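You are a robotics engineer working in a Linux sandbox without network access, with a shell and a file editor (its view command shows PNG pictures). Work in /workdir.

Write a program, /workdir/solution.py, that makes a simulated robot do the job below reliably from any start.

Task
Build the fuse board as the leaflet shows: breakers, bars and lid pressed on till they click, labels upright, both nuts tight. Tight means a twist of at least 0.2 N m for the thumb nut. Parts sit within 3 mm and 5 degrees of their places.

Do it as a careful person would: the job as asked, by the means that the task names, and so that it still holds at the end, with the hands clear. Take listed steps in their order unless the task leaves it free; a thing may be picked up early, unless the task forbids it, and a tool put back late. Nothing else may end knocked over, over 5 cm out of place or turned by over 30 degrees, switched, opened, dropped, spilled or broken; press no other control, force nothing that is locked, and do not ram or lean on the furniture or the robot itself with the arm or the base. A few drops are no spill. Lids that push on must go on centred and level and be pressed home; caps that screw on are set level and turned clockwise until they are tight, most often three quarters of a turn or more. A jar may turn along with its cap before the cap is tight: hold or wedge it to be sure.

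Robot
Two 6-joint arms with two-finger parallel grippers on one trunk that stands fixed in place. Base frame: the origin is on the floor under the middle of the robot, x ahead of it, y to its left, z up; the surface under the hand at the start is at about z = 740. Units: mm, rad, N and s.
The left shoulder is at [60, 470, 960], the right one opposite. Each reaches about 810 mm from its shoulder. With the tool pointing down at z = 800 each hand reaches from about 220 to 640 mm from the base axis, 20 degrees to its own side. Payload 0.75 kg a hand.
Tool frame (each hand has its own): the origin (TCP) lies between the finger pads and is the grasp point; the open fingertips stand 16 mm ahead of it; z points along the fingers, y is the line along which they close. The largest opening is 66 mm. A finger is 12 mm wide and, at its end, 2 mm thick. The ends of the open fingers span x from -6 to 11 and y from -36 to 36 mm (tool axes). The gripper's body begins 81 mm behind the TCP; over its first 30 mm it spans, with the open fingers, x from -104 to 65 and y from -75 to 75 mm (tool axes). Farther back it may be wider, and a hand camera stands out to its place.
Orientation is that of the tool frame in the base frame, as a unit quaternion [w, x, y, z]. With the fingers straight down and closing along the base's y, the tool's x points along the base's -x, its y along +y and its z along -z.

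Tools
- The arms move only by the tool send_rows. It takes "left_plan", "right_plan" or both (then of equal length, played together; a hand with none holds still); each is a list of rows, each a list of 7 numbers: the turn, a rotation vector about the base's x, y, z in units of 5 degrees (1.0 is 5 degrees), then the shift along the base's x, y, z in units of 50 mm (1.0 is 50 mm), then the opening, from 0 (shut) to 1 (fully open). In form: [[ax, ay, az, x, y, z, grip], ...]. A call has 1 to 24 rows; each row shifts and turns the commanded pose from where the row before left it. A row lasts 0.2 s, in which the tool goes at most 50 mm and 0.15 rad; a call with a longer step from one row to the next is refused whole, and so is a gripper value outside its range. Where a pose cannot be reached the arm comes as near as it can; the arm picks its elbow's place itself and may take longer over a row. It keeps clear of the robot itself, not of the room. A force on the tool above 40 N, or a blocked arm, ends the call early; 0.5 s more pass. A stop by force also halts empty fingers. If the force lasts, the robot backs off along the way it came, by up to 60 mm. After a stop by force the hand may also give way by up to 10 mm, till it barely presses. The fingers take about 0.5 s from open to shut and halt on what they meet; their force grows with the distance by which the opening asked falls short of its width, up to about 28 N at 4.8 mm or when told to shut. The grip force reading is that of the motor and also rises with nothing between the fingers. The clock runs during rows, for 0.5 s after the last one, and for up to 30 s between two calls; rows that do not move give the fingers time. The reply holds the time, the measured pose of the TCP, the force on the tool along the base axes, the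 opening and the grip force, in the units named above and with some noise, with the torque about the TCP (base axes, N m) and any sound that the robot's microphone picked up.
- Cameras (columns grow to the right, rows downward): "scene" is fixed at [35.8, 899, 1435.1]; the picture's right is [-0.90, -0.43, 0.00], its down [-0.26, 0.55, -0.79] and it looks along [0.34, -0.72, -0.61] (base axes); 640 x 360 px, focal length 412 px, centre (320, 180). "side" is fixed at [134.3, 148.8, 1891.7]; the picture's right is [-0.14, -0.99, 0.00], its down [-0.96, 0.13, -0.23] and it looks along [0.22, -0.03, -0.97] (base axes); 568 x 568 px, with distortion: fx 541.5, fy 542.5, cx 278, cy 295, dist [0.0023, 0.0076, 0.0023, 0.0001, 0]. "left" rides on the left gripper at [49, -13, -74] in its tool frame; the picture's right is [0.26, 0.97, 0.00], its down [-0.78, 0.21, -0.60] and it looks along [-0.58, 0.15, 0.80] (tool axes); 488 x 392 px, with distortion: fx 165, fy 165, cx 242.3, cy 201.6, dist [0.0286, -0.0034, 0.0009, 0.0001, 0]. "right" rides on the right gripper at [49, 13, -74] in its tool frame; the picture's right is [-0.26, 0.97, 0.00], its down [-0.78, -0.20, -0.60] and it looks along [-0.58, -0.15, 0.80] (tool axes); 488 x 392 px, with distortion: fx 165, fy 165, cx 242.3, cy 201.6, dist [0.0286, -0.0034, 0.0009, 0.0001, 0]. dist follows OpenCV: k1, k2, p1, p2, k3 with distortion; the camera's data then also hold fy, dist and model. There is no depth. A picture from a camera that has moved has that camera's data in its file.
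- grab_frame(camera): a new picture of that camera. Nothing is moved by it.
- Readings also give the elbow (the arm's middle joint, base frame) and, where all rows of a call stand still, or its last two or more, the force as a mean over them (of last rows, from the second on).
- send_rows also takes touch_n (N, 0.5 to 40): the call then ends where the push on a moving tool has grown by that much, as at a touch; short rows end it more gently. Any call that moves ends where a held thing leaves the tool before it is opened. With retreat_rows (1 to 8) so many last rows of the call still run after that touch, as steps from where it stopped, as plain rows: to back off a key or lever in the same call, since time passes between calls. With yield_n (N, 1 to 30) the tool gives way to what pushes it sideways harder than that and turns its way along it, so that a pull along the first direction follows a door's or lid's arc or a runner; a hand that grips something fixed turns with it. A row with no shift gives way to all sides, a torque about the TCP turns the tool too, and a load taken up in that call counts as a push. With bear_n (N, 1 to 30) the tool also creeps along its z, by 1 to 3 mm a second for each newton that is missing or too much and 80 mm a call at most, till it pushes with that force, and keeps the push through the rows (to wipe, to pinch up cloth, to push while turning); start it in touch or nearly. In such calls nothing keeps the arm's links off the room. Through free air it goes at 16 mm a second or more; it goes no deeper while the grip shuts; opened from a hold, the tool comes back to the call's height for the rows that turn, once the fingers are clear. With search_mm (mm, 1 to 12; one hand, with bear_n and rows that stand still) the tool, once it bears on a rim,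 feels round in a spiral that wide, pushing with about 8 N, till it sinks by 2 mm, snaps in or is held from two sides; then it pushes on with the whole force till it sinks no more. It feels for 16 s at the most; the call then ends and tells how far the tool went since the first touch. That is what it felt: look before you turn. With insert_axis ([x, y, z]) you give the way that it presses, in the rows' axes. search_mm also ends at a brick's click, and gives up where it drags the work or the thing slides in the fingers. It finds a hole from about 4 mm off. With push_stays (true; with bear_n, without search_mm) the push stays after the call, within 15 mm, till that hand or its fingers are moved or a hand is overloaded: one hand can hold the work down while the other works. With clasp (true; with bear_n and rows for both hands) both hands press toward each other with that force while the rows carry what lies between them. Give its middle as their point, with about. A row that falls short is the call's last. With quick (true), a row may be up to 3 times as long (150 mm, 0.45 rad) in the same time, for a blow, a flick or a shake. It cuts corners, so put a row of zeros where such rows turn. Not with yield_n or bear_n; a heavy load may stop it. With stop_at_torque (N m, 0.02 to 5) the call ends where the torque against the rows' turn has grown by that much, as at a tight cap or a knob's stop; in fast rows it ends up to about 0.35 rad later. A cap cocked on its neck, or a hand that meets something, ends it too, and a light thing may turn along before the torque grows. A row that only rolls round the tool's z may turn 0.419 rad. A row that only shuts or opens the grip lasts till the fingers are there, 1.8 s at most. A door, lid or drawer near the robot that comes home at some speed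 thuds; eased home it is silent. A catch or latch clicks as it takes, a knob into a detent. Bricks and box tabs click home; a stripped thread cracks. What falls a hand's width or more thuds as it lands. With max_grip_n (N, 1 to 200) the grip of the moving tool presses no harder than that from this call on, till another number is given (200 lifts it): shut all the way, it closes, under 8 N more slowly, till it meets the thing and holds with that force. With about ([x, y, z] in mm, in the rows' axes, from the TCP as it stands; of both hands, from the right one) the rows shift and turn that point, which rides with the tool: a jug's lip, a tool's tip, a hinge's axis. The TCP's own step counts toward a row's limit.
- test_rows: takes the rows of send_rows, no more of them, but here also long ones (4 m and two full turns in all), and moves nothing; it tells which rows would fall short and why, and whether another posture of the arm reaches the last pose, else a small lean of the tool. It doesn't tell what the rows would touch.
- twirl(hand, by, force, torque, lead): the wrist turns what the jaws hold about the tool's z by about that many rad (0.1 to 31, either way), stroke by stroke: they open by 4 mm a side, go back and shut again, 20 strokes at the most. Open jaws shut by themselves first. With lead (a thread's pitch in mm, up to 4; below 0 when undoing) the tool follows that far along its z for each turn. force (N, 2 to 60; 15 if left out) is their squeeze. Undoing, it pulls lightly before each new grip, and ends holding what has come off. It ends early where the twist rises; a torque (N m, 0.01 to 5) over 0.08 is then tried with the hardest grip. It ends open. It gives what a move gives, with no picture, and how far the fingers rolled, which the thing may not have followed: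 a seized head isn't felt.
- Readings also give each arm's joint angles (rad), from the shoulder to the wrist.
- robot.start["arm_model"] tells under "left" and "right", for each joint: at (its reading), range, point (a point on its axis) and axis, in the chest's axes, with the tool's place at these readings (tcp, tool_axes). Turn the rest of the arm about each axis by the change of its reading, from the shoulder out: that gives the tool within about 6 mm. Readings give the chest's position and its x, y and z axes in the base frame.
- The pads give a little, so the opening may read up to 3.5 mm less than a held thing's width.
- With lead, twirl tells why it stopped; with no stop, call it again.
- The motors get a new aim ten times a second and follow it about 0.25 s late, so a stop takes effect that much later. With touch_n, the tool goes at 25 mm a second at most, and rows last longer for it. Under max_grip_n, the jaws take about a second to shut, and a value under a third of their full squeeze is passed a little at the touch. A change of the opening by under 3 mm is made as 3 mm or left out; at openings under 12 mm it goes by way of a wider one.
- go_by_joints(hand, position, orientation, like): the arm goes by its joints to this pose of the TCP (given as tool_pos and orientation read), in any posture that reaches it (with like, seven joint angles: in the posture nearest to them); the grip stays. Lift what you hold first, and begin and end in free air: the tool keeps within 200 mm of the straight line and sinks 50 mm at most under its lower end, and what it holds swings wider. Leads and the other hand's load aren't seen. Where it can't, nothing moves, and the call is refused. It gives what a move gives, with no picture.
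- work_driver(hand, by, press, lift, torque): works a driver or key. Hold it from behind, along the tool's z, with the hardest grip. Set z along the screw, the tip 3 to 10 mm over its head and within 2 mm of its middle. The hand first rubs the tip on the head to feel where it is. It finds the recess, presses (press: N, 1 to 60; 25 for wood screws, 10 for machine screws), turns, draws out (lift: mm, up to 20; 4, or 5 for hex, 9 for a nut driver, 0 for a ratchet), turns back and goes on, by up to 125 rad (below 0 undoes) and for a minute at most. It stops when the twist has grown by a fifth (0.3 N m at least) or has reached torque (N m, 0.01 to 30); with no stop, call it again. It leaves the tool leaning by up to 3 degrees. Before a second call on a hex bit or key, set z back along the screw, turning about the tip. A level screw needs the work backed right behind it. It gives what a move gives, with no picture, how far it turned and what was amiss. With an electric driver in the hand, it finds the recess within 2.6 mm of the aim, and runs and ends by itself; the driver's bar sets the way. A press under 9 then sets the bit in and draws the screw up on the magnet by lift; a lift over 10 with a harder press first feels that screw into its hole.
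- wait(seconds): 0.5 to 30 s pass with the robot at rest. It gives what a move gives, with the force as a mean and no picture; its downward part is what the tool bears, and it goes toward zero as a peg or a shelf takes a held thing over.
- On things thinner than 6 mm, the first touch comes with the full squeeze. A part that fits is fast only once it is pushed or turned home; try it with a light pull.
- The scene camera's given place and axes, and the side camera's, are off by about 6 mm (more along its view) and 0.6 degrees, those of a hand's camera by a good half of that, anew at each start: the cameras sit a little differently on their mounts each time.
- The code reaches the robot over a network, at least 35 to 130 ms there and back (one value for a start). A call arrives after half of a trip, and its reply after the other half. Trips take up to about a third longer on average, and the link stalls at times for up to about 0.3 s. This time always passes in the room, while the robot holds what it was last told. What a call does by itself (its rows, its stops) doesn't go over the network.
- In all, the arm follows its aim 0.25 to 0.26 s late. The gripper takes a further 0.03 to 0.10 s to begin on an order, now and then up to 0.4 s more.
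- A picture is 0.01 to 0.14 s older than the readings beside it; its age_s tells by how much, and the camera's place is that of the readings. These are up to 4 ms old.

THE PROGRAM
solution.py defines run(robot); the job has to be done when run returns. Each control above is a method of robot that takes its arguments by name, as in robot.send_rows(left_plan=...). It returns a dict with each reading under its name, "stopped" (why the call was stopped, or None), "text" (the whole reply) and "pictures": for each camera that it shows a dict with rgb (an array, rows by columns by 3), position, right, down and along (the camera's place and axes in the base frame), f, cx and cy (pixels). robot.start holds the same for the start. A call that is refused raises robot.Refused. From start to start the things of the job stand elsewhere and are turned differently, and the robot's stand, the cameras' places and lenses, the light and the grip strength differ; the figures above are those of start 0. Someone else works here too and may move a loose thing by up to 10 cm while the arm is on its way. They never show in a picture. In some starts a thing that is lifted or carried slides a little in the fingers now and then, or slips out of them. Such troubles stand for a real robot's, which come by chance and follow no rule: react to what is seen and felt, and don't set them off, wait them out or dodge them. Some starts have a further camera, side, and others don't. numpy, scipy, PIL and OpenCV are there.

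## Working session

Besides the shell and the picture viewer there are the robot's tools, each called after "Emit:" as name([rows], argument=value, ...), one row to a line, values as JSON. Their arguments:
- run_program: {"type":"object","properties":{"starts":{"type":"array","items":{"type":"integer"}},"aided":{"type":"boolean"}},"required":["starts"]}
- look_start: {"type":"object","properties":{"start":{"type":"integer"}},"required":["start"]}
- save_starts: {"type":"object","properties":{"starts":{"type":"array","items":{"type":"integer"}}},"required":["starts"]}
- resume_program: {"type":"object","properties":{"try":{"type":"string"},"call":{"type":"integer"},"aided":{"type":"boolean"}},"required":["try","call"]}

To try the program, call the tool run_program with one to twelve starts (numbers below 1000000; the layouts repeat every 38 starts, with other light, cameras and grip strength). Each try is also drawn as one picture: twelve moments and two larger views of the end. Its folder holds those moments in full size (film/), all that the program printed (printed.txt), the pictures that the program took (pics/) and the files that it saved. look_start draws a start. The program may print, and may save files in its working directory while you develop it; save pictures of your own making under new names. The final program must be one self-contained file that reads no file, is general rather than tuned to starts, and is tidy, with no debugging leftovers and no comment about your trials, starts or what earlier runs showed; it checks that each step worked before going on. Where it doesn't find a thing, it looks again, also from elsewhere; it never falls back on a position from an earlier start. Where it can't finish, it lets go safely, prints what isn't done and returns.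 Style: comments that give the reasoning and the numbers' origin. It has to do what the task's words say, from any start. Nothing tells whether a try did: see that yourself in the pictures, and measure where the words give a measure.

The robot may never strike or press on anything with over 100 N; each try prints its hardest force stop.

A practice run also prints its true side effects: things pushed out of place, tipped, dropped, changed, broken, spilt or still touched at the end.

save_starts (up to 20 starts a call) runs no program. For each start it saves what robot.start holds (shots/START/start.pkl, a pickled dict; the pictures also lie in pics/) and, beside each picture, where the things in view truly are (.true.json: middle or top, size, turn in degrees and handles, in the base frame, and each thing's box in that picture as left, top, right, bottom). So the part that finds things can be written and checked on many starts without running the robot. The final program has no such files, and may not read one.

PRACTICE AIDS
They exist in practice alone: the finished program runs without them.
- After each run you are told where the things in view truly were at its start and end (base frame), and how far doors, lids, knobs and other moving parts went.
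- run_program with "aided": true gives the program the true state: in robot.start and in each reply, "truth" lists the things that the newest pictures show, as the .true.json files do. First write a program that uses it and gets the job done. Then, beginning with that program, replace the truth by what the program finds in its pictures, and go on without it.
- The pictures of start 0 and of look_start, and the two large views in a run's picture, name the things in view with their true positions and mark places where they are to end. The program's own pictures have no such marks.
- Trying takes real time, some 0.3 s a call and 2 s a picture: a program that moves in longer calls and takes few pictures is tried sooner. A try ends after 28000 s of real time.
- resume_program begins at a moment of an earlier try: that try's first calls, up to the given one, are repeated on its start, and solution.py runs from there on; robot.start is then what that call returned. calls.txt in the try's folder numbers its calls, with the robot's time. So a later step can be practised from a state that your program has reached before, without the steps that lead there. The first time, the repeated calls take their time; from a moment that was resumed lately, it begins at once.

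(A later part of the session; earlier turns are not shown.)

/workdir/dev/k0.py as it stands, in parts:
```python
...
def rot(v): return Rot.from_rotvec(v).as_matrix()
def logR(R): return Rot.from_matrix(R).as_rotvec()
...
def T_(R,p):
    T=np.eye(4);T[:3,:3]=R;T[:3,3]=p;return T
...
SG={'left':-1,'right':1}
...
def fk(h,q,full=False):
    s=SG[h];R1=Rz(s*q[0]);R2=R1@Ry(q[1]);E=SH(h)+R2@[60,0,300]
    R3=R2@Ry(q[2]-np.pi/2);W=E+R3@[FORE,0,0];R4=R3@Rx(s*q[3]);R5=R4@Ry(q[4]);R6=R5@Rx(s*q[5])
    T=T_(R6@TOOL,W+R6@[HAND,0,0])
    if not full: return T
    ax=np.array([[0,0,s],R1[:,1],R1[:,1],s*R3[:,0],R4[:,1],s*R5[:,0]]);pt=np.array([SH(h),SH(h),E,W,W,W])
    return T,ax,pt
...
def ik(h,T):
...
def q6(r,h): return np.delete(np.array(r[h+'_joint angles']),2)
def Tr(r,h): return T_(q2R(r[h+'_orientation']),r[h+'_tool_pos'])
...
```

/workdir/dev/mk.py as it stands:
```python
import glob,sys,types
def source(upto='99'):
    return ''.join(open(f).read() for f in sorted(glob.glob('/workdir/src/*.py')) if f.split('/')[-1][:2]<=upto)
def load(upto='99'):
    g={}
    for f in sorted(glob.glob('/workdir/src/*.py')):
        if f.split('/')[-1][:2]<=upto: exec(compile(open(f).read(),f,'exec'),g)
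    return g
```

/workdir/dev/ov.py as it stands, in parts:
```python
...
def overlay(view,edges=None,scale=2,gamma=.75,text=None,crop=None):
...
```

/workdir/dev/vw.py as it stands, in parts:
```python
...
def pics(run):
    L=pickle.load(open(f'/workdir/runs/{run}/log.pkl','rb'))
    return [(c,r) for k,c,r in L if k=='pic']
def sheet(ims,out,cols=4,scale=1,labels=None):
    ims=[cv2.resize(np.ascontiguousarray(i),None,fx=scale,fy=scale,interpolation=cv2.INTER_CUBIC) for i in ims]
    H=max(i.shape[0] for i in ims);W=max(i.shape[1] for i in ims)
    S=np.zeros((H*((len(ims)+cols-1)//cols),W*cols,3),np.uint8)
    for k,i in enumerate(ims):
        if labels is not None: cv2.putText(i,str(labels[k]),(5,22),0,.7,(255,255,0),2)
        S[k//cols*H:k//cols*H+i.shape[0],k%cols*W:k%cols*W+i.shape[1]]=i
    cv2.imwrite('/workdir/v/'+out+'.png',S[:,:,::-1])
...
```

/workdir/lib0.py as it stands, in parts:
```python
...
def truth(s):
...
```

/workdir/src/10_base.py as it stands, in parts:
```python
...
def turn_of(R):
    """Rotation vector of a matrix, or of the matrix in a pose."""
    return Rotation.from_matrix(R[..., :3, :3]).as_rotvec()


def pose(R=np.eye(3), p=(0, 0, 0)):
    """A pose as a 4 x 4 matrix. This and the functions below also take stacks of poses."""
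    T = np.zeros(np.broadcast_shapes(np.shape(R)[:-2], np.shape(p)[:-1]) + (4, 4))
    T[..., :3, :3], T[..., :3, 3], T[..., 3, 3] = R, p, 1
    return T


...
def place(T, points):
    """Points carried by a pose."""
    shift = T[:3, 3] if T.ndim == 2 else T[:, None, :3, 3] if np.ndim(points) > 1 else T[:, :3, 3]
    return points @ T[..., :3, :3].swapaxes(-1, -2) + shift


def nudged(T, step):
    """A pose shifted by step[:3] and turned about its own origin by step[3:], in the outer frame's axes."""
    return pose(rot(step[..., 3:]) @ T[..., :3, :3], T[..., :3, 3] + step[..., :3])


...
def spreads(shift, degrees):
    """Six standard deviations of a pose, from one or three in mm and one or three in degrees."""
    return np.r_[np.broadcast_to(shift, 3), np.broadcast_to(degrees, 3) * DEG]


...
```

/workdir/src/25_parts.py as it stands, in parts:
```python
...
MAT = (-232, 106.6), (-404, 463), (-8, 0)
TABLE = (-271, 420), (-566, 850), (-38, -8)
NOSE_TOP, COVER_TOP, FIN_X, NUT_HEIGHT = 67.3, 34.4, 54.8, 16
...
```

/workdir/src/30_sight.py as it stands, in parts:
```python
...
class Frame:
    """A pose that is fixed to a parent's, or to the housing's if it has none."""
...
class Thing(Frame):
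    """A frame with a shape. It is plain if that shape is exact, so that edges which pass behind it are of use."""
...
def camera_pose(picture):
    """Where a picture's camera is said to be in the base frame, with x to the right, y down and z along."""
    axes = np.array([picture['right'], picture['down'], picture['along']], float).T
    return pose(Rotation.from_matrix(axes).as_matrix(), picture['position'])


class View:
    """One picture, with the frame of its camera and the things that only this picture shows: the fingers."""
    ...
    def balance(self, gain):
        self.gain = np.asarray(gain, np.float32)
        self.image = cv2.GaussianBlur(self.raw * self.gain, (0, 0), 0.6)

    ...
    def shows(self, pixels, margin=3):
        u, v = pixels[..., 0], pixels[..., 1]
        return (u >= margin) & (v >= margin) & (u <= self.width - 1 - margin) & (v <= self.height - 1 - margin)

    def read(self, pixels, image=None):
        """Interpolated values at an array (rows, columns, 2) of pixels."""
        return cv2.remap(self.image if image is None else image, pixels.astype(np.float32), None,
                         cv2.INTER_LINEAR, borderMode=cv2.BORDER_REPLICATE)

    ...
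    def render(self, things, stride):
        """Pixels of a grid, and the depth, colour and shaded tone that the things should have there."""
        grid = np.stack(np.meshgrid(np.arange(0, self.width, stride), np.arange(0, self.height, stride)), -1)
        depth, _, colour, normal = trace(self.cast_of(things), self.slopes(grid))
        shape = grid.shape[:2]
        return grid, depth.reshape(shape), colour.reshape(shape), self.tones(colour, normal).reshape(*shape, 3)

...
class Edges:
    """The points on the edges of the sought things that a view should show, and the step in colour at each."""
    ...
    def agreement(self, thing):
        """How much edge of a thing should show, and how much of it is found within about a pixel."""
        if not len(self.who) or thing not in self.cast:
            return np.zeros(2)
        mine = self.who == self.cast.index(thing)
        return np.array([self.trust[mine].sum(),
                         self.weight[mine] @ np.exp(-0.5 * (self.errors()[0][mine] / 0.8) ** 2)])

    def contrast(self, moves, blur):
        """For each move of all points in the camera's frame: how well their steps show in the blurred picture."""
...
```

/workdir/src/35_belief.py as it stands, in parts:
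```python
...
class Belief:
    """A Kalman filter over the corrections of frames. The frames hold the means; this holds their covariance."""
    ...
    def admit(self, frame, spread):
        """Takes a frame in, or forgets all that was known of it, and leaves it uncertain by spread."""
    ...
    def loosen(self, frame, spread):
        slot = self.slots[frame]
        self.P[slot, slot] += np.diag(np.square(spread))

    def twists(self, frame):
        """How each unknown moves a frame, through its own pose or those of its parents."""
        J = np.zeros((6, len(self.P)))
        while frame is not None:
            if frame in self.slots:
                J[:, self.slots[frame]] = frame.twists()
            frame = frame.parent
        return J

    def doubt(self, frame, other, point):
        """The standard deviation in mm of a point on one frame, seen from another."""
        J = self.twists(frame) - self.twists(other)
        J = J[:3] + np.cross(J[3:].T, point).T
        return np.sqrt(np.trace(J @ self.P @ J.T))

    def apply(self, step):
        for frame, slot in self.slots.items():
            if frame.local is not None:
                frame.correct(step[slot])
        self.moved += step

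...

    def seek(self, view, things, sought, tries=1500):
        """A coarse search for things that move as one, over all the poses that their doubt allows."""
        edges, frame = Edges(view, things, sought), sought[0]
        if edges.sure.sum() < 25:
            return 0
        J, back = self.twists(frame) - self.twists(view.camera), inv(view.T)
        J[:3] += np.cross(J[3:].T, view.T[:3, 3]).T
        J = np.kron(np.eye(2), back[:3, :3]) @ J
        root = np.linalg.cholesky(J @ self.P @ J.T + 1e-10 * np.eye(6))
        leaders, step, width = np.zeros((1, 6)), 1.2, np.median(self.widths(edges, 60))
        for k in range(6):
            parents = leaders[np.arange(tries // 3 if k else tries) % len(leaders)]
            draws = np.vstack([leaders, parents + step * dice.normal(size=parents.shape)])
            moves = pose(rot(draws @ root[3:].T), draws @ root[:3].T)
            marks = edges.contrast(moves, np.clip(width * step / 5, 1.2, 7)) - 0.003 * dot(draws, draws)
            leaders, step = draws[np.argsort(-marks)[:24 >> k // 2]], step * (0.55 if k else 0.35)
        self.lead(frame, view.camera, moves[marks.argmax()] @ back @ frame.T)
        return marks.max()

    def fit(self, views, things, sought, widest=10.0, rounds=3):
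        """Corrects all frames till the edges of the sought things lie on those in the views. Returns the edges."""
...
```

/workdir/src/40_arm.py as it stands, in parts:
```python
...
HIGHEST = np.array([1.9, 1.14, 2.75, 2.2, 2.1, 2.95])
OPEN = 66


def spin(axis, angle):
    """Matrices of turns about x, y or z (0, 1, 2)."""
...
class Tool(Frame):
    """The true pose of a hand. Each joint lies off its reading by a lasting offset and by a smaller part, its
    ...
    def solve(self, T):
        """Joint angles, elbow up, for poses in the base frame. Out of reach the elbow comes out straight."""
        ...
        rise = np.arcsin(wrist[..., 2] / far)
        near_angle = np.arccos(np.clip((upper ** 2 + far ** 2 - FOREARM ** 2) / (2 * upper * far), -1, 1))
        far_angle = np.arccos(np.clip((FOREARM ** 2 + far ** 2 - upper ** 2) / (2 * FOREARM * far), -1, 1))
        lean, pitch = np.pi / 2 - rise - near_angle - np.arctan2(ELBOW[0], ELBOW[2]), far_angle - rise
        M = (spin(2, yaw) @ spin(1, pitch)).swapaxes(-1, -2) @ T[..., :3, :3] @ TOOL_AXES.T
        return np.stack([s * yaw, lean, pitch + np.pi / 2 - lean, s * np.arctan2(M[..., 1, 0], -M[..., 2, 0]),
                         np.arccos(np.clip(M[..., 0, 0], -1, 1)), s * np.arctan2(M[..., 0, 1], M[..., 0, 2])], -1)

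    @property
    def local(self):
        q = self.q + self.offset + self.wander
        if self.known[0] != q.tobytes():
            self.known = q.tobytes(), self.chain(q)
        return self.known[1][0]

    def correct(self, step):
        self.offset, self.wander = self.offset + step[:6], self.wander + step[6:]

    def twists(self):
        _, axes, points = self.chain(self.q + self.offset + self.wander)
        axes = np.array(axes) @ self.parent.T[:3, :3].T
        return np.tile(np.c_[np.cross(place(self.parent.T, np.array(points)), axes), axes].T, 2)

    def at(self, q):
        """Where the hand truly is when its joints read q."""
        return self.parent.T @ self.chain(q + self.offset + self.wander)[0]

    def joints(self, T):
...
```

View /workdir/v/a.png

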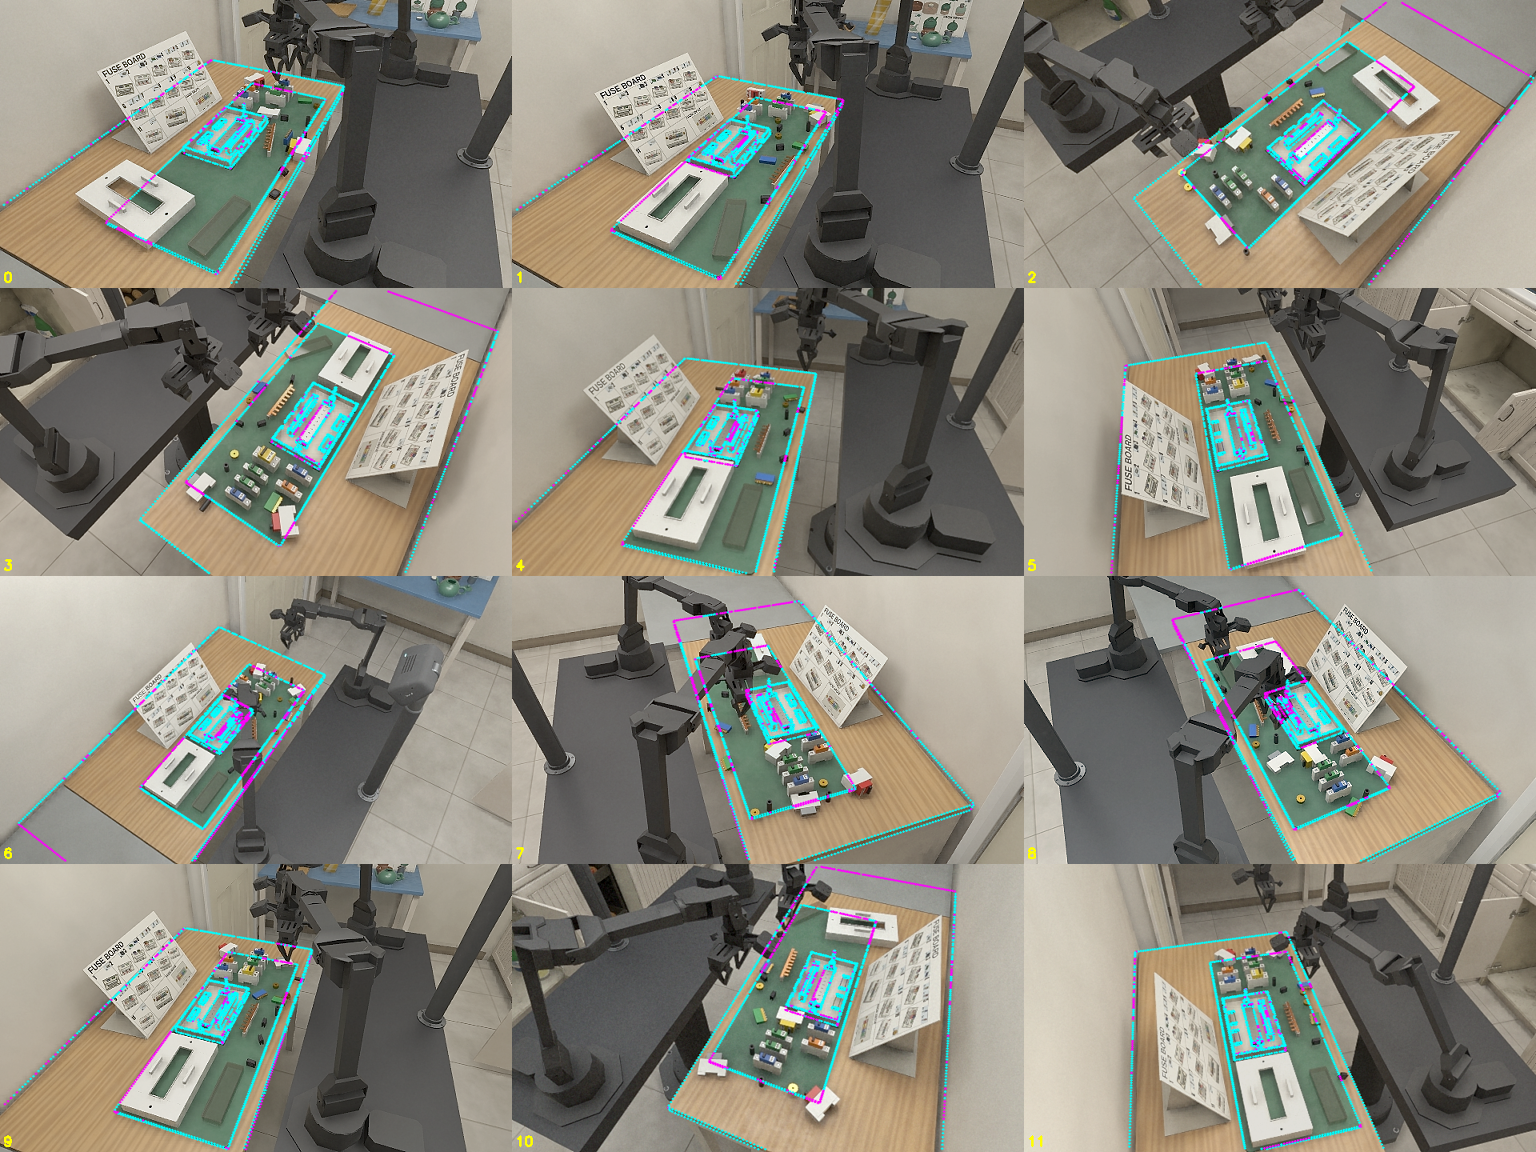

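```bash
cd /workdir; python - <<'EOF'
s=open('src/35_belief.py').read()
old=s[s.index("    def twists(self, frame)"):s.index("    def doubt(self")]
new='''    def fade(self, frame, kept, spread):
        """Keeps only a share of what is known of each of a frame's numbers; the rest is drawn anew."""
        slot = self.slots[frame]
        self.P[slot] *= kept[:, None]
        self.P[:, slot] *= kept
        self.loosen(frame, spread * np.sqrt(1 - kept ** 2))

'''+old
s=s.replace(old,new)
open('src/35_belief.py','w').write(s)
s=open('src/25_parts.py').read()
s=s.replace("(-566, 850)","(-566, 640)")
open('src/25_parts.py','w').write(s)
EOF
cat > src/45_scene.py <<'EOF'


# ---------------------------------------------------------------- the scene

def first_gain(picture):
    """A guess at the gains that take out a camera's colour cast: the palest things in view are white."""
    pixels = np.asarray(picture['rgb'], float)[::3, ::3].reshape(-1, 3)
    pale = pixels.min(1)
    return RGB[COLOUR['white']] / np.median(pixels[pale >= np.percentile(pale, 96)], 0)


class Hand:
    """What is known of one hand: its pose, the place of its camera, its opening and what it holds."""

    def __init__(self, name, scene):
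        self.name, s = name, 1 if name == 'right' else -1
        self.tool = Tool(s, scene.base)
        axes = [(-.256 * s, .9667, 0), (-.776, -.2055 * s, -.5964), (-.5765, -.1527 * s, .8027)]
        self.drawn_mount = pose(Rotation.from_matrix(np.transpose(axes)).as_matrix(), (48.8, 13 * s, -74.5))
        self.mount = Frame(self.drawn_mount, self.tool)
        self.opening, self.held, self.gain, self.pictures, self.seen_at = OPEN, None, None, 0, np.zeros(6)
        # The joints read 1 to 3 degrees off; the camera sits some 3 mm and 0.3 degrees off its drawn place.
        scene.belief.admit(self.tool, np.repeat([2 * DEG, WANDER], 6))
        scene.belief.admit(self.mount, spreads((3, 2, 4), 0.35))

    def fingers(self):
        """Both blades, then the coarser parts of the gripper, which only serve to mask what they hide."""
        sides = [(side, pose(p=Y * side * self.opening / 2)) for side in (1, -1)]
        return ([Thing(('blade', side), T, self.tool, plain=False) for side, T in sides]
                + [Thing(('knuckle', side), T, self.tool, plain=False) for side, T in sides]
                + [Thing('palm', np.eye(4), self.tool, plain=False)])


class Scene:
    """All things in the mat's frame, whose origin lies under the middle of the housing."""

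    def __init__(self):
        self.belief, self.bench = Belief(), Frame(np.eye(4))
        # The housing stands within the left arm's reach, on a level table whose top is at z = 740.
        self.base = Frame(pose(p=(-560, -90, -748)))
        self.belief.admit(self.base, spreads((45, 65, 3), (0.1, 0.1, 0.5)))
        self.mat, self.table, self.housing = (Thing(k, np.eye(4), self.bench) for k in ('mat', 'table', 'housing'))
        self.belief.admit(self.housing, spreads((1, 1, 0.1), (0.02, 0.02, 0.2)))
        self.fixed, self.parts = [self.mat, self.table, self.housing], []
        self.hands = {name: Hand(name, self) for name in ('left', 'right')}

    @property
    def things(self):
        return self.fixed + self.parts

    def register(self, view):
        """Finds the mat and the housing in a picture whose camera is still much in doubt. Tells how well."""
        belief, found = self.belief, []
        before = belief.memory()
        for _ in range(4):
            belief.recall(before)
            belief.seek(view, self.things, self.fixed)
            edges = belief.fit([view], self.things, self.fixed, 4)[0]
            shown, matched = sum(edges.agreement(thing) for thing in self.fixed)
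            found.append((matched / (shown + 50), belief.memory()))
            if found[-1][0] > 0.6:
                break
        share, after = max(found, key=lambda entry: entry[0])
        belief.recall(after if share > 0.35 else before)
        return share

    def overlook(self, picture):
        """Places the robot by a fixed camera, whose own place is good to about 7 mm and 0.6 degrees."""
        camera = Frame(camera_pose(picture), self.base)
        self.belief.admit(camera, spreads(7, 0.6))
        return self.register(View(picture, camera, first_gain(picture)))

    def see(self, hand, picture, sought=None):
        """Corrects the hand and all things that its picture shows. Returns the edges that were sought."""
        belief, tool = self.belief, hand.tool
        tool.q = tool.solve(camera_pose(picture) @ inv(hand.drawn_mount))
        kept = 0.9 * np.exp(-norm(tool.q - hand.seen_at) / 0.5)
        belief.fade(tool, np.repeat([1, kept], 6), WANDER)
        tool.wander, hand.seen_at = tool.wander * kept, tool.q
        view = View(picture, hand.mount, first_gain(picture) if hand.gain is None else hand.gain, hand.fingers())
        sought = list(self.things if sought is None else sought)
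        if hand.pictures == 0:
            belief.seek(view, [], view.riders[:2])
            belief.fit([view], [], view.riders[:2], 3)
        if hand.pictures < 4 and hand.held is None:
            sought += view.riders[:2]
        if belief.doubt(hand.mount, self.bench, place(view.T, Z * 200)) > 6:
            self.register(view)
        edges = belief.fit([view], self.things, sought)[0]
        if hand.pictures < 4:
            hand.gain = self.true_gain(view)
            view.balance(hand.gain)
        hand.pictures += 1
        return edges

    def true_gain(self, view):
        """The gains that give the mat its known colour, averaged with those of the pictures before."""
        grid, _, colour, tones = view.render(self.things, 8)
        mat = colour == COLOUR['mat']
        if mat.sum() < 100:
            return view.gain
        return np.sqrt(view.gain * np.median(tones[mat] / (view.read(grid, view.raw)[mat] + 0.5), 0))
EOF
python - <<'EOF'
s=open('/workdir/src/40_arm.py').read()
s=s.replace("OPEN = 66\n","OPEN = 66\n# Beyond its lasting offset, a joint lies about this far (rad) off its reading: an encoder's step.\nWANDER = 0.0015\n")
s=s.replace('''    def twists(self):
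        _, axes''','''    @property
    def mean(self):
        return self.offset, self.wander

    @mean.setter
    def mean(self, value):
        self.offset, self.wander = value

    def twists(self):
        _, axes''')
open('/workdir/src/40_arm.py','w').write(s)
s=open('/workdir/src/30_sight.py').read()
s=s.replace('''    def correct(self, step):
        self.local = nudged(self.local, step)
''','''    @property
    def mean(self):
        """All that a correction changes."""
        return self.local

    @mean.setter
    def mean(self, value):
        self.local = value

    def correct(self, step):
        self.local = nudged(self.local, step)
''')
open('/workdir/src/30_sight.py','w').write(s)
s=open('/workdir/src/35_belief.py').read()
s=s.replace('''    def twists(self, frame):''','''    def memory(self):
        return self.P.copy(), {frame: frame.mean for frame in self.slots}

    def recall(self, memory):
        self.P, self.moved[:] = memory[0].copy(), 0
        for frame, mean in memory[1].items():
            frame.mean = mean

    def twists(self, frame):''')
s=s.replace("def seek(self, view, things, sought, tries=1500)","def seek(self, view, things, sought, tries=3000)")
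open('/workdir/src/35_belief.py','w').write(s)
EOF
cat > dev/t22.py <<'EOF'
import sys,time,pickle;sys.path[:0]=['/workdir/dev','/workdir']
import mk,vw,lib0,ov;globals().update(mk.load('45'))
np.set_printoptions(precision=1,suppress=True,linewidth=190)
ims=[]
for s in (0,1,2,3,5,7,8,9,14,15,16,37):
    P=vw.pics(f'006_start{s}');S=Scene();t0=time.time()
    sc=[r['pictures'][c] for c,r in P if c=='scene'][0]
    print(s,'scene',round(S.overlook(sc),2))
    for c,r in [p for p in P if p[0] in('left','right')][:8]:
        h=S.hands[c];h.opening=r[c+'_opening'];e=S.see(h,r['pictures'][c])
        a=sum(e.agreement(t) for t in S.fixed);f=sum(e.agreement(t) for t in e.view.riders[:2])
        print('   ',c[0],'%.2f/%d %.2f'%(a[1]/a[0],a[0],f[1]/f[0]),end='')
        ims.append(ov.overlay(e.view,e,1,text=str(s)))
    o=[t for t in lib0.truth(s) if t['name']=='orange breaker'][0]['centre'];hx,hy=o[0]-48,o[1]+265
    H=inv(S.base.T)
    print('\n   base',H[:3,3]-(hx,hy,748),turn_of(H)/DEG,'hous',gap(np.eye(4),S.housing.T)*[1,1,1,57,57,57],round(time.time()-t0,1))
    for h in S.hands.values(): print('     ',h.tool.offset/DEG,gap(h.drawn_mount,h.mount.local)*[1,1,1,57,57,57],(h.gain*100).round())
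vw.sheet(ims[:8]+ims[16:20],'a',4,.78)
EOF
python dev/t22.py
```

```text
0 scene 0.51
    l 0.79/867 0.92    l 0.74/756 0.90    l 0.62/228 0.94    l 0.72/333 0.94    r 0.50/163 0.95    r 0.67/176 0.93    r 0.54/525 0.90    r 0.77/711 0.91
   base [ 4.1  1.9 -3.6] [-0.   0.1  0.1] hous [ 0.5 -1.4  0.1  0.  -0.   0. ] 2.0
      [ 0.8  0.5  0.2 -2.  -2.  -1.8] [ 0.6  0.  -4.6 -0.3 -0.   0. ] [78. 94. 89.]
      [ 1.1  0.1  0.7 -2.4 -2.6 -1. ] [-0.8 -1.2 -0.7  0.1 -0.2  0.1] [108. 132. 125.]
1 scene 0.53
    l 0.71/942 0.89    l 0.68/732 0.91    l 0.62/337 0.92    l 0.68/405 0.95    r 0.67/166 0.94    r 0.60/232 0.95    r 0.61/543 0.91    r 0.75/762 0.94
   base [0.9 3.6 4.6] [ 0.  -0.1  0.7] hous [-0.1 -0.1  0.  -0.   0.  -0. ] 1.9
      [-2.  -0.2 -0.5  3.7  2.   4.1] [-5.6  0.6 10.2 -0.1  0.6 -0.4] [52. 76. 62.]
      [ 0.8  0.1 -0.9 -0.2 -1.4  0.2] [-2.2 -0.7  1.9 -0.1 -0.1 -0. ] [ 88. 110.  99.]
2 scene 0.66
    l 0.78/744 0.89    l 0.74/773 0.92    l 0.64/232 0.92    l 0.71/360 0.94    r 0.62/179 0.92    r 0.52/203 0.88    r 0.58/515 0.83    r 0.72/558 0.89
   base [0.2 8.9 2.9] [ 0. -0.  1.] hous [-0.4  0.2  0.1 -0.  -0.   0. ] 1.4
      [-1.4  0.5 -1.2  0.8  4.1 -2.7] [-1.4  1.7  1.9 -0.3 -0.2 -0.4] [76. 97. 91.]
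      [ 0.8  0.2 -0.6  0.5 -0.8 -3.5] [ 0.3  2.1  1.2  0.4 -0.2  0.4] [ 93. 119. 113.]
3 scene 0.72
    l 0.72/924 0.90    l 0.67/775 0.90    l 0.59/358 0.91    l 0.46/460 0.94    r 0.71/122 0.95    r 0.62/176 0.90    r 0.46/397 0.88    r 0.48/599 0.95
   base [ 1.6 -5.9  2.5] [ 0.1 -0.  -0.3] hous [-0.8  2.1  0.1  0.  -0.  -0.1] 1.4
      [ 0.3 -0.2 -0.4  1.8 -0.8 -0.7] [-2.3 -0.2  4.8 -0.3  0.1 -0.1] [43. 61. 50.]
      [0.2 1.  0.1 0.6 0.6 1.5] [-1.5  1.  -2.  -0.  -0.3  0.5] [77. 95. 85.]
5 scene 0.71
    l 0.80/899 0.91    l 0.74/746 0.92    l 0.67/278 0.92    l 0.78/381 0.94    r 0.25/190 0.94    r 0.23/220 0.90    r 0.22/513 0.92    r 0.37/737 0.90
   base [3.1 5.8 0.9] [-0.   0.1  0.4] hous [-0.4 -2.   0.   0.   0.  -0.1] 1.4
      [-0.4  0.3 -0.4 -0.1  0.4  2.3] [-3.5  1.9  1.3 -0.  -0.4 -0.2] [52. 78. 64.]
      [-0.9 -1.2  2.4 -0.3 -3.2 -3.2] [-1.4  1.9  3.2 -0.  -0.1  0.1] [ 94. 116.  99.]
7 scene 0.66
    l 0.78/929 0.92    l 0.71/785 0.92    l 0.64/340 0.90    l 0.76/382 0.93    r 0.40/172 0.94    r 0.43/228 0.89    r 0.60/524 0.89    r 0.63/788 0.91
   base [4.4 0.6 5.3] [-0.  -0.   0.2] hous [-0.1  0.4  0.1  0.  -0.   0. ] 1.4
      [ 0.2 -0.  -0.8 -0.7  0.3  1.2] [ 2.8  1.5  3.5 -0.4 -0.   0.1] [68. 85. 79.]
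      [ 0.4 -1.   0.7  0.1 -1.5  3.8] [ 1.5 -1.  -3.   0.6 -0.1  0.1] [63. 82. 78.]
8 scene 0.67
    l 0.80/811 0.88    l 0.73/812 0.89    l 0.57/229 0.91    l 0.71/349 0.93    r 0.62/104 0.94    r 0.12/181 0.91    r 0.11/423 0.87    r 0.19/535 0.95
   base [3.1 1.5 2.8] [-0.   0.   0.1] hous [-0.4  0.   0.   0.   0.  -0. ] 1.4
      [ 0.   0.1 -0.4 -0.4 -0.2 -1.9] [-6.1  1.6  8.7 -0.   0.1 -0.3] [57. 77. 59.]
      [ 3.2 -1.8  5.2 -4.1 -2.5  0.3] [ 0.9  0.9 -1.   0.3 -0.   0.2] [100. 119. 103.]
9 scene 0.37
    l 0.45/848 0.93    l 0.44/888 0.92    l 0.50/387 0.91    l 0.26/673 0.95    r 0.27/81 0.94    r 0.13/131 0.92    r 0.11/290 0.91    r 0.20/528 0.93
   base [  2.7 110.7   0.3] [ 0.  -0.   0.6] hous [-0.1 -0.1 -0.   0.   0.   0.1] 2.4
      [-0.4 -0.2  0.5  1.1 -1.2  1. ] [-3.1 -0.3  0.6  0.1  0.  -0.3] [52. 83. 82.]
      [ 2.4 -2.7 -0.  -2.9  2.4  1.8] [-3.2  0.1  4.3  0.1 -0.   0.5] [80. 96. 87.]
14 scene 0.72
    l 0.84/874 0.90    l 0.78/770 0.95    l 0.60/229 0.94    l 0.73/431 0.92    r 0.67/156 0.94    r 0.64/219 0.93    r 0.69/531 0.90    r 0.77/687 0.91
   base [ 4.1 -3.5  1.8] [-0.   0.1 -0.3] hous [ 0.   0.3  0.   0.   0.  -0. ] 1.5
      [ 0.2  0.2 -0.3  0.2 -1.4 -2.2] [-3.  -0.4  2.1 -0.4 -0.2  0. ] [ 86. 103.  98.]
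      [ 0.6  0.3 -0.6 -2.2 -0.1  0.7] [ 1.7 -0.3 -0.9 -0.1  0.2  0.2] [ 91. 106.  96.]
15 scene 0.67
    l 0.77/959 0.91    l 0.74/791 0.90    l 0.64/338 0.91    l 0.72/411 0.95    r 0.67/111 0.93    r 0.19/163 0.92    r 0.29/440 0.93    r 0.23/597 0.93
   base [7.  5.8 6.2] [-0.2 -0.1  0.9] hous [-0.7  1.2  0.   0.   0.  -0. ] 1.4
      [-1.3 -0.5 -0.1  0.8  0.6  1. ] [ 2.3  4.5  3.  -0.2 -0.1 -0.5] [ 82. 105.  94.]
      [ 3.4 -0.2  1.3 -2.8 -2.   1.6] [-1.8  3.3 -0.4  0.2 -0.3  0.1] [ 79. 115. 109.]
16 scene 0.38
    l 0.85/895 0.92    l 0.76/725 0.89    l 0.72/364 0.94    l 0.77/461 0.93    r 0.65/151 0.95    r 0.66/211 0.90    r 0.72/496 0.90    r 0.77/738 0.92
   base [ 2.7 -5.4  3.1] [-0.1 -0.1 -0.5] hous [-0.   0.5  0.1  0.  -0.  -0. ] 1.8
      [-0.6 -0.8  0.9  3.1 -2.1  1.8] [ 2.4 -1.9 -6.3 -0.4  0.2 -0.6] [72. 87. 76.]
      [ 0.2  0.2 -0.7 -1.4  1.2  3.5] [ 2.5 -1.8 -1.7 -0.4  0.2  0.2] [81. 98. 87.]
37 scene 0.58
    l 0.76/883 0.92    l 0.69/823 0.93    l 0.72/232 0.94    l 0.68/409 0.92    r 0.60/127 0.93    r 0.36/180 0.91    r 0.22/487 0.92    r 0.14/386 0.87
   base [-0.1  5.2  2.4] [-0.1 -0.1  0.5] hous [-0.1  0.4  0.1  0.  -0.   0. ] 1.8
      [-1.8 -0.8  0.8  2.5  0.1 -1.3] [-5.4  1.9  1.2 -0.1  0.1 -0.3] [64. 84. 81.]
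      [ 2.4  2.2 -2.2 -1.  -0.  -0. ] [-7.5  2.4 11.6  0.3 -0.1 -0.4] [64. 90. 88.]
```

View /workdir/v/a.png

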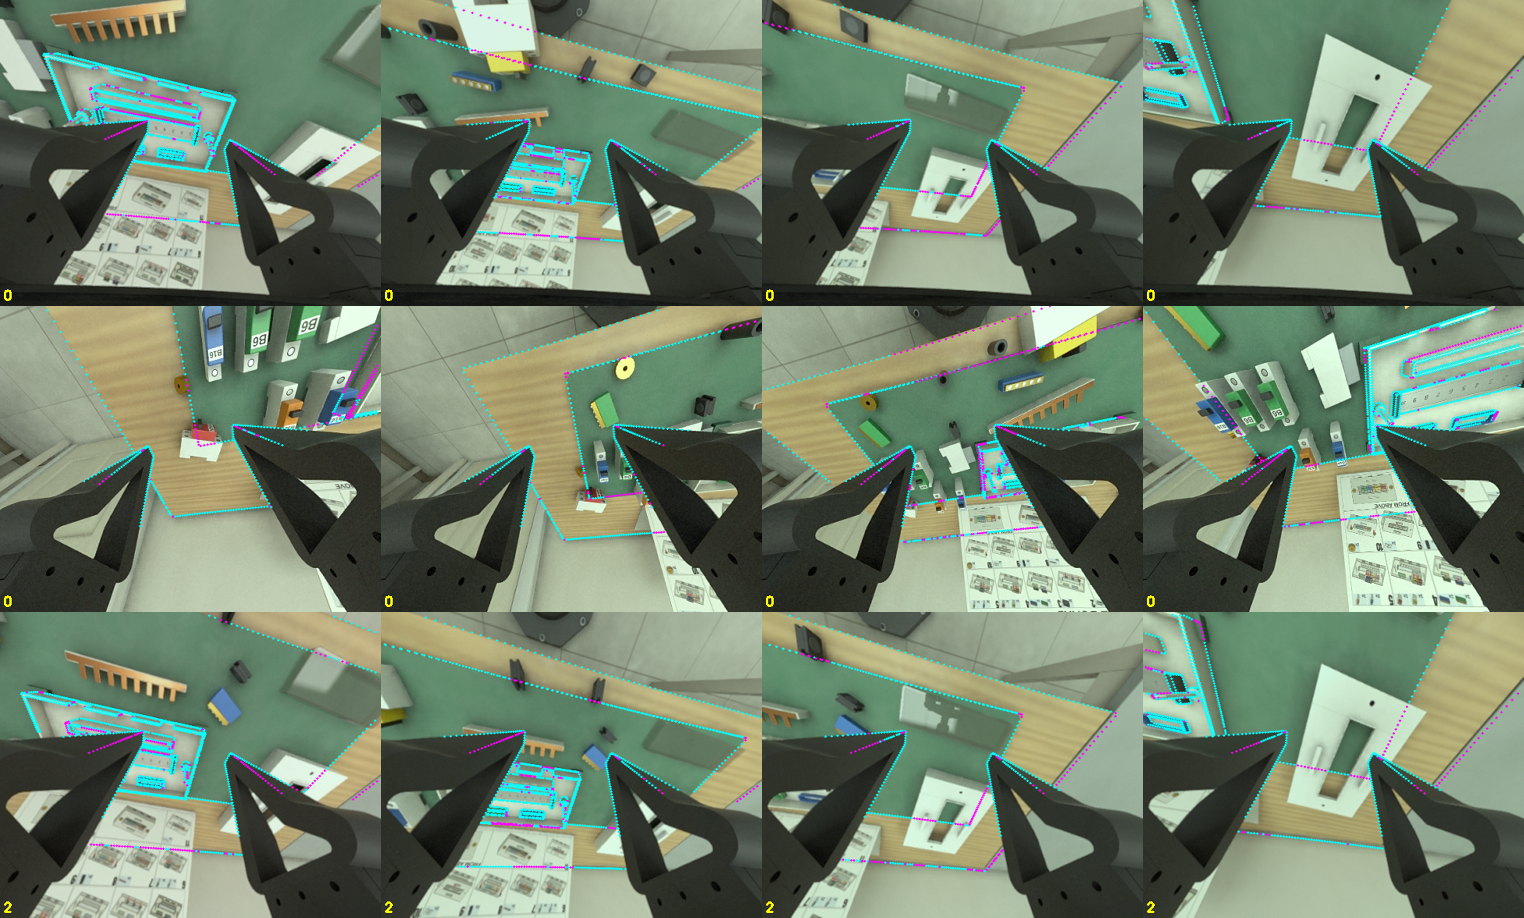

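```bash
cd /workdir; cat > dev/t23.py <<'EOF'
import sys,time,pickle;sys.path[:0]=['/workdir/dev','/workdir']
import mk,vw,lib0,ov;globals().update(mk.load('45'))
ims=[]
for s in (9,16,19,0):
    pic=[r['pictures'][c] for c,r in vw.pics(f'006_start{s}') if c=='scene'][0] if s!=19 else lib0.load(s)['pictures']['scene']
    S=Scene();cam=Frame(camera_pose(pic),S.base);v=View(pic,cam,first_gain(pic))
    e=Edges(v,S.fixed,S.fixed);ims.append(ov.overlay(v,e,1,text=str(s))[::2,::2].copy())
    g=np.stack(np.meshgrid(np.arange(-200,200,5.),np.arange(-120,120,5.),[0]),-1)[:,:,0][...,[1,0,2]].reshape(-1,3)
    for blur in (7,4,2):
        m=e.contrast(inv(v.T)@pose(p=g)@v.T,blur).reshape(48,80)
        im=cv2.applyColorMap(cv2.resize((np.clip(m/m.max(),0,1)*255).astype(np.uint8),None,fx=4,fy=4,interpolation=0),cv2.COLORMAP_JET)[...,::-1].copy()
        cv2.putText(im,'%.2f'%m.max(),(3,15),0,.5,(255,255,255));ims.append(im)
vw.sheet(ims,'a',4,1)
EOF
python dev/t23.py
```

```text
(no output)
```

View /workdir/v/a.png

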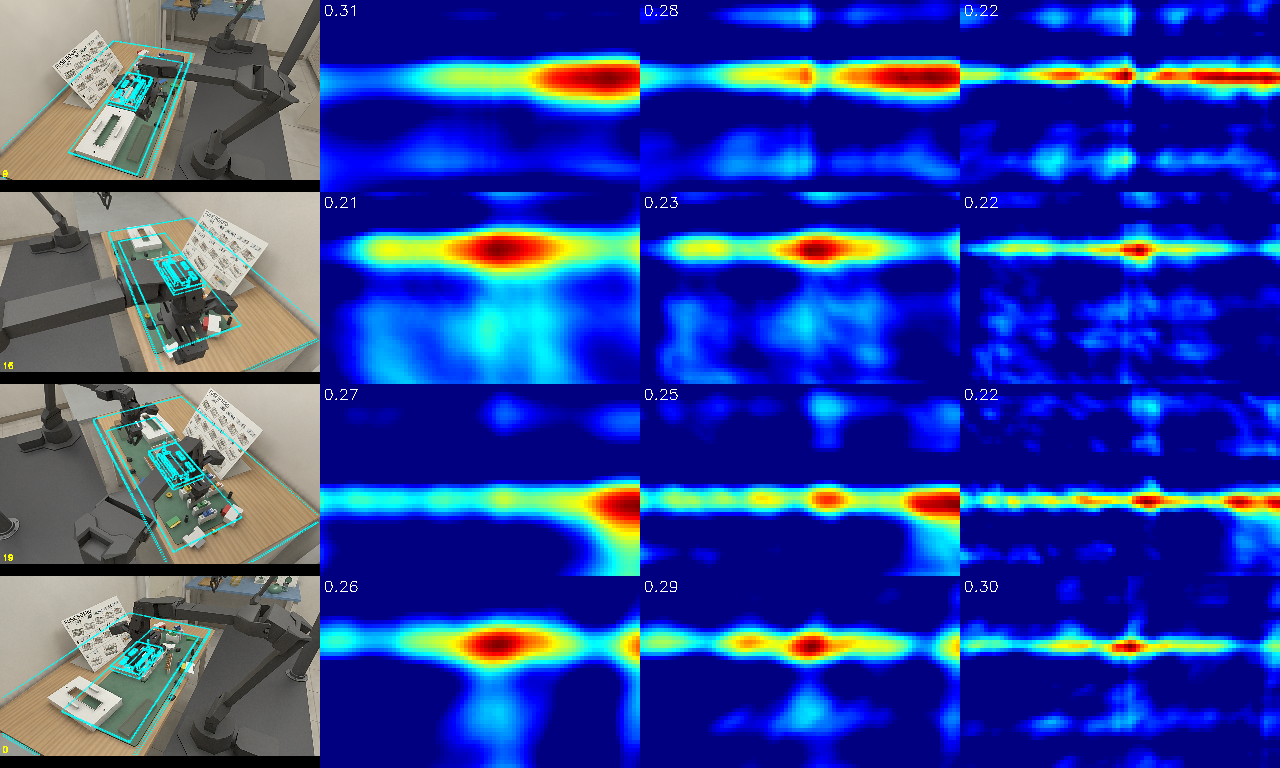

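```bash
cd /workdir; python - <<'EOF'
s=open('src/45_scene.py').read()
old=s[s.index("    def register(self"):s.index("    def see(self")]
new='''    def register(self, view):
        """Finds the mat and the housing in a picture whose camera is still much in doubt. Tells how well."""
        belief, found = self.belief, []
        before = belief.memory()
        for attempt in range(12):
            belief.recall(before)
            # The cover passes for the housing in a blurred picture, so the search starts from several places.
            if attempt:
                belief.apply(dice.multivariate_normal(belief.moved, belief.P, check_valid='ignore'))
            for step in (0.8, 0.25):
                belief.seek(view, self.things, self.fixed, step)
            edges = belief.fit([view], self.things, self.fixed, 4)[0]
            shown, matched = sum(edges.agreement(thing) for thing in self.fixed)
            found.append((matched / (shown + 100), belief.memory()))
            if found[-1][0] > 0.55:
                break
        share, after = max(found, key=lambda entry: entry[0])
        belief.recall(after if share > 0.35 else before)
        print('     reg',len(found),[round(f[0],2) for f in found])
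        return share

'''
s=s.replace(old,new)
s=s.replace("belief.seek(view, [], view.riders[:2])","belief.seek(view, [], view.riders[:2], 1.2)")
open('src/45_scene.py','w').write(s)
s=open('src/35_belief.py').read()
s=s.replace("def seek(self, view, things, sought, tries=3000)","def seek(self, view, things, sought, step, tries=1500)")
s=s.replace("leaders, step, width = np.zeros((1, 6)), 1.2, np.median","leaders, width = np.zeros((1, 6)), np.median")
open('src/35_belief.py','w').write(s)
EOF
cat > dev/t24.py <<'EOF'
import sys,time,pickle;sys.path[:0]=['/workdir/dev','/workdir']
import mk,vw,lib0,ov;globals().update(mk.load('45'))
np.set_printoptions(precision=1,suppress=True,linewidth=190)
ims=[]
for s in range(38):
    st=lib0.load(s);S=Scene();t0=time.time();print(s,end='')
    for c in ('left','right'):
        h=S.hands[c];e=S.see(h,st['pictures'][c]);ims.append(ov.overlay(e.view,e,1,text=str(s)))
    o=[t for t in lib0.truth(s) if t['name']=='orange breaker'][0]['centre'];hx,hy=o[0]-48,o[1]+265
    H=inv(S.base.T)
    print('   base',H[:3,3]-(hx,hy,748),turn_of(H)/DEG,round(time.time()-t0,1))
vw.sheet(ims[:12],'a',4,.78)
EOF
python dev/t24.py | paste - - - | cut -c1-220
```

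```text
0     reg 1 [np.float64(0.68)]	     reg 1 [np.float64(0.61)]	   base [-0.2  3.6  0.5] [-0.   0.   0.2] 0.7
1     reg 1 [np.float64(0.6)]	     reg 12 [np.float64(0.52), np.float64(0.51), np.float64(0.51), np.float64(0.51), np.float64(0.51), np.float64(0.39), np.float64(0.51), np.float64(0.51), np.float64(0.52), np.float64(0.51
2     reg 1 [np.float64(0.59)]	     reg 12 [np.float64(0.54), np.float64(0.54), np.float64(0.12), np.float64(0.53), np.float64(0.54), np.float64(0.53), np.float64(0.54), np.float64(0.54), np.float64(0.53), np.float64(0.5
3     reg 1 [np.float64(0.63)]	     reg 1 [np.float64(0.64)]	   base [ 4.1 -0.1  1.1] [ 0.  -0.   0.1] 0.7
4     reg 3 [np.float64(0.42), np.float64(0.42), np.float64(0.59)]	     reg 1 [np.float64(0.62)]	   base [ 0.4 -5.7  0.5] [ 0.  -0.   0.2] 1.1
5     reg 1 [np.float64(0.67)]	     reg 1 [np.float64(0.68)]	   base [-0.5  1.1 -0.9] [ 0.   0.  -0.1] 0.7
6     reg 3 [np.float64(0.33), np.float64(0.32), np.float64(0.68)]	     reg 1 [np.float64(0.68)]	   base [-0.9 -8.9  0.5] [ 0.  -0.   0.1] 1.1
7     reg 1 [np.float64(0.67)]	     reg 1 [np.float64(0.6)]	   base [ 5.   2.1 -0.2] [-0.  -0.   0.2] 0.7
8     reg 2 [np.float64(0.4), np.float64(0.59)]	     reg 1 [np.float64(0.61)]	   base [-8.6  1.7 -0.1] [0. 0. 0.] 0.9
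9     reg 1 [np.float64(0.68)]	     reg 1 [np.float64(0.63)]	   base [1.2 1.1 0.6] [ 0.  -0.  -0.1] 0.7
10     reg 1 [np.float64(0.71)]	     reg 1 [np.float64(0.65)]	   base [-1.9 -2.6 -1.7] [ 0.   0.  -0.2] 0.7
11     reg 5 [np.float64(0.37), np.float64(0.32), np.float64(0.36), np.float64(0.29), np.float64(0.65)]	     reg 1 [np.float64(0.71)]	   base [ 5.6 -1.6  0.6] [ 0.  -0.  -0.2] 1.6
12     reg 1 [np.float64(0.68)]	     reg 1 [np.float64(0.65)]	   base [-5.  -0.5 -0.1] [ 0. -0. -0.] 0.7
13     reg 1 [np.float64(0.62)]	     reg 1 [np.float64(0.57)]	   base [ 1.7 -0.6  0.7] [-0.  -0.   0.3] 0.7
14     reg 1 [np.float64(0.66)]	     reg 1 [np.float64(0.65)]	   base [ 1.  -0.9  0.7] [0.  0.  0.2] 0.6
15     reg 1 [np.float64(0.7)]	     reg 1 [np.float64(0.7)]	   base [3.7 2.8 0.6] [-0.  -0.  -0.1] 0.7
16     reg 1 [np.float64(0.66)]	     reg 1 [np.float64(0.64)]	   base [ 1.7 -5.5 -1.4] [ 0. -0. -0.] 0.7
17     reg 1 [np.float64(0.67)]	     reg 1 [np.float64(0.6)]	   base [-2.7 -4.2  0.5] [ 0.  -0.  -0.3] 0.7
18     reg 1 [np.float64(0.71)]	     reg 1 [np.float64(0.6)]	   base [-1.4 -5.7  0.3] [ 0.  -0.   0.1] 0.7
19     reg 1 [np.float64(0.64)]	     reg 1 [np.float64(0.56)]	   base [-2.4  5.3 -0.4] [-0.   0.   0.4] 0.6
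20     reg 1 [np.float64(0.68)]	     reg 7 [np.float64(0.55), np.float64(0.55), np.float64(0.54), np.float64(0.55), np.float64(0.55), np.float64(0.54), np.float64(0.55)]	   base [ 0.3 -2.6  0.2] [ 0.  0. -0.] 1.7
21     reg 1 [np.float64(0.56)]	     reg 12 [np.float64(0.43), np.float64(0.42), np.float64(0.43), np.float64(0.45), np.float64(0.27), np.float64(0.13), np.float64(0.45), np.float64(0.41), np.float64(0.41), np.float64(0.
22     reg 1 [np.float64(0.72)]	     reg 1 [np.float64(0.62)]	   base [6.  1.4 1.3] [ 0.  -0.  -0.1] 0.7
23     reg 1 [np.float64(0.64)]	     reg 1 [np.float64(0.63)]	   base [5.5 0.1 0.1] [ 0.   0.  -0.3] 0.8
24     reg 1 [np.float64(0.74)]	     reg 1 [np.float64(0.71)]	   base [-3.6 -4.9 -1.9] [ 0. -0.  0.] 0.7
25     reg 1 [np.float64(0.62)]	     reg 12 [np.float64(0.53), np.float64(0.54), np.float64(0.54), np.float64(0.54), np.float64(0.43), np.float64(0.54), np.float64(0.54), np.float64(0.54), np.float64(0.54), np.float64(0.
26     reg 1 [np.float64(0.63)]	     reg 12 [np.float64(0.54), np.float64(0.54), np.float64(0.53), np.float64(0.36), np.float64(0.54), np.float64(0.54), np.float64(0.55), np.float64(0.54), np.float64(0.54), np.float64(0.
27     reg 1 [np.float64(0.67)]	     reg 1 [np.float64(0.63)]	   base [-5.2 10.3 -0.8] [-0.  -0.   0.2] 0.7
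28     reg 1 [np.float64(0.67)]	     reg 12 [np.float64(0.54), np.float64(0.53), np.float64(0.52), np.float64(0.53), np.float64(0.43), np.float64(0.52), np.float64(0.52), np.float64(0.53), np.float64(0.54), np.float64(0.
29     reg 1 [np.float64(0.62)]	     reg 1 [np.float64(0.56)]	   base [7.2 3.7 0.5] [ 0.  -0.  -0.5] 0.6
30     reg 1 [np.float64(0.61)]	     reg 1 [np.float64(0.62)]	   base [-3.9 -1.3 -0.9] [ 0.   0.  -0.2] 0.6
31     reg 2 [np.float64(0.42), np.float64(0.65)]	     reg 12 [np.float64(0.54), np.float64(0.14), np.float64(0.54), np.float64(0.54), np.float64(0.54), np.float64(0.54), np.float64(0.5), np.float64(0.54), np.float64(0.5
32     reg 1 [np.float64(0.7)]	     reg 1 [np.float64(0.59)]	   base [8.8 3.3 1. ] [-0.  -0.  -0.1] 0.6
33     reg 1 [np.float64(0.7)]	     reg 1 [np.float64(0.65)]	   base [ 0.3 -1.6 -0.3] [ 0.  0. -0.] 0.5
34     reg 1 [np.float64(0.68)]	     reg 1 [np.float64(0.62)]	   base [-7.3  1.6 -0.8] [-0.  -0.   0.4] 0.6
35     reg 1 [np.float64(0.7)]	     reg 1 [np.float64(0.61)]	   base [ 4.8 -0.9  1. ] [ 0.  0. -0.] 0.6
36     reg 1 [np.float64(0.67)]	     reg 1 [np.float64(0.59)]	   base [ 2.  -0.3  0.5] [ 0.  -0.   0.1] 0.6
37     reg 1 [np.float64(0.63)]	     reg 12 [np.float64(0.53), np.float64(0.54), np.float64(0.54), np.float64(0.52), np.float64(0.52), np.float64(0.54), np.float64(0.4), np.float64(0.54), np.float64(0.53), np.float64(0.5
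```

```bash
cd /workdir; sed -i "/print('     reg'/d; s/if found\[-1\]\[0\] > 0.55/if found[-1][0] > 0.5/" src/45_scene.py; cat > dev/t25.py <<'EOF'
import sys,time,pickle,glob;sys.path[:0]=['/workdir/dev','/workdir']
from k0 import *
np.set_printoptions(precision=1,suppress=True,linewidth=190)
rows=[]
for f in sorted(glob.glob('/workdir/runs/00[46]*/log.pkl')):
    L=pickle.load(open(f,'rb'));prev={h:Tr(L[0][2],h) for h in SG};pq={h:q6(L[0][2],h) for h in SG}
    for k,c,r in L:
        if k!='move': continue
        for h in SG:
            if np.abs(c[h]-prev[h]).max()>5:
                T0,T1=prev[h],c[h];dr=logR(T1[:3,:3]@T0[:3,:3].T)
                Tm=T_(rot(dr*.8)@T0[:3,:3],T0[:3,3]*.2+T1[:3,3]*.8)
                qc,qm,q=ik(h,T1),ik(h,Tm),q6(r,h)
                if qc is not None and qm is not None and not r['stopped']:
                    T,ax,pt=fk(h,q,True)
                    lev=lambda j,p:np.cross(p-pt[j],[0,0,-1])@ax[j]/100
                    E,W,P=pt[2],pt[3],T[:3,3];C=W+(P-W)*.5
                    rows.append((f.split('/')[-2]+h[0],(qc-q)*1e3,qc-qm,[[lev(j,p) for p in(E,W,P,P+T[:3,0]*100)] for j in range(6)]))
            prev[h]=c[h]
names=np.array([r[0] for r in rows]);e=np.array([r[1] for r in rows]);dq=np.array([r[2] for r in rows]);lv=np.array([r[3] for r in rows])
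print(len(rows))
for j in range(6):
    ok=(np.abs(dq[:,j])>.012)&(np.abs(e[:,j])<70)
    cols={0:[],1:[0,1,2],2:[1,2],3:[2,3],4:[2,3],5:[3]}[j]
    A=np.c_[np.sign(dq[:,j]),np.ones(len(e)),lv[:,j][:,cols]][ok];x=np.linalg.lstsq(A,e[ok,j],rcond=None)[0];res=e[ok,j]-A@x
    print(j,ok.sum(),x.round(2).tolist(),'rms',res.std().round(1))
    out=[]
    for n in sorted(set(names)):
        m=names[ok]==n
        if len(set(A[m,0]))==2: out.append(np.linalg.lstsq(A[m,:2],res[m],rcond=None)[0])
    print('   per arm d,bias std',np.std(out,0),' d:',np.array(out)[:,0]+x[0])
EOF
python dev/t25.py
```

```text
175
0 139 [1.41, 4.88] rms 5.3
   per arm d,bias std [1.9 2.8]  d: [ 2.5  2.7  3.6  3.8  0.1 -1.7 -1.6  1.9 -0.1  0.7 -2.6  2.8  0.2  1.9  2.7 -1.2 -0.6 -0.1 -2.4  3.   0.6  2.4  1.3  2.3 -2.1  0.6]
1 157 [19.59, 41.23, 6.02, -2.04, -9.68] rms 7.9
   per arm d,bias std [3.  3.7]  d: [21.4 17.5 15.4 17.9 22.1 17.9 18.8 17.7 16.5 24.6 18.7 24.5 22.9 23.7 19.  26.4 15.4 21.3 18.  16.2 18.7 23.4 18.6 18.3 19.  19.9]
2 155 [15.36, -39.71, 9.71, 3.13] rms 14.6
   per arm d,bias std [5.  7.4]  d: [10.9  7.6 12.4 11.8 17.5 20.  12.3 13.  15.7 25.7 13.3 23.1 18.9 22.3 14.  27.2  9.7 17.7 14.5 14.7 14.8 21.5 11.2 21.  14.8 21.3]
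3 19 [2.14, -14.19, 7.44, -8.68] rms 6.3
   per arm d,bias std [4.3 1.7]  d: [ 1.7  1.8 -2.2  9.6]
4 151 [4.84, 6.92, -6.52, 13.23] rms 14.3
   per arm d,bias std [7.3 5.9]  d: [  0.3   5.5 -11.4   3.7   2.6   8.3  -2.3   7.7  -0.3  17.3  -0.8  18.1   3.6   5.1   3.9  21.2  -3.8   9.6  -2.3   9.9   0.2  12.    1.4   9.1  -3.1  11.1]
5 148 [2.29, 6.09, -277.16] rms 7.6
   per arm d,bias std [1.8 3.2]  d: [ 2.2  3.   3.5  8.3  3.7 -1.1  1.4  2.9  0.7  2.   0.5  3.8  3.5  2.   1.2  1.2  2.1  1.6 -0.9  3.2  2.7  2.6  4.3  3.3  0.4  1.8]
```

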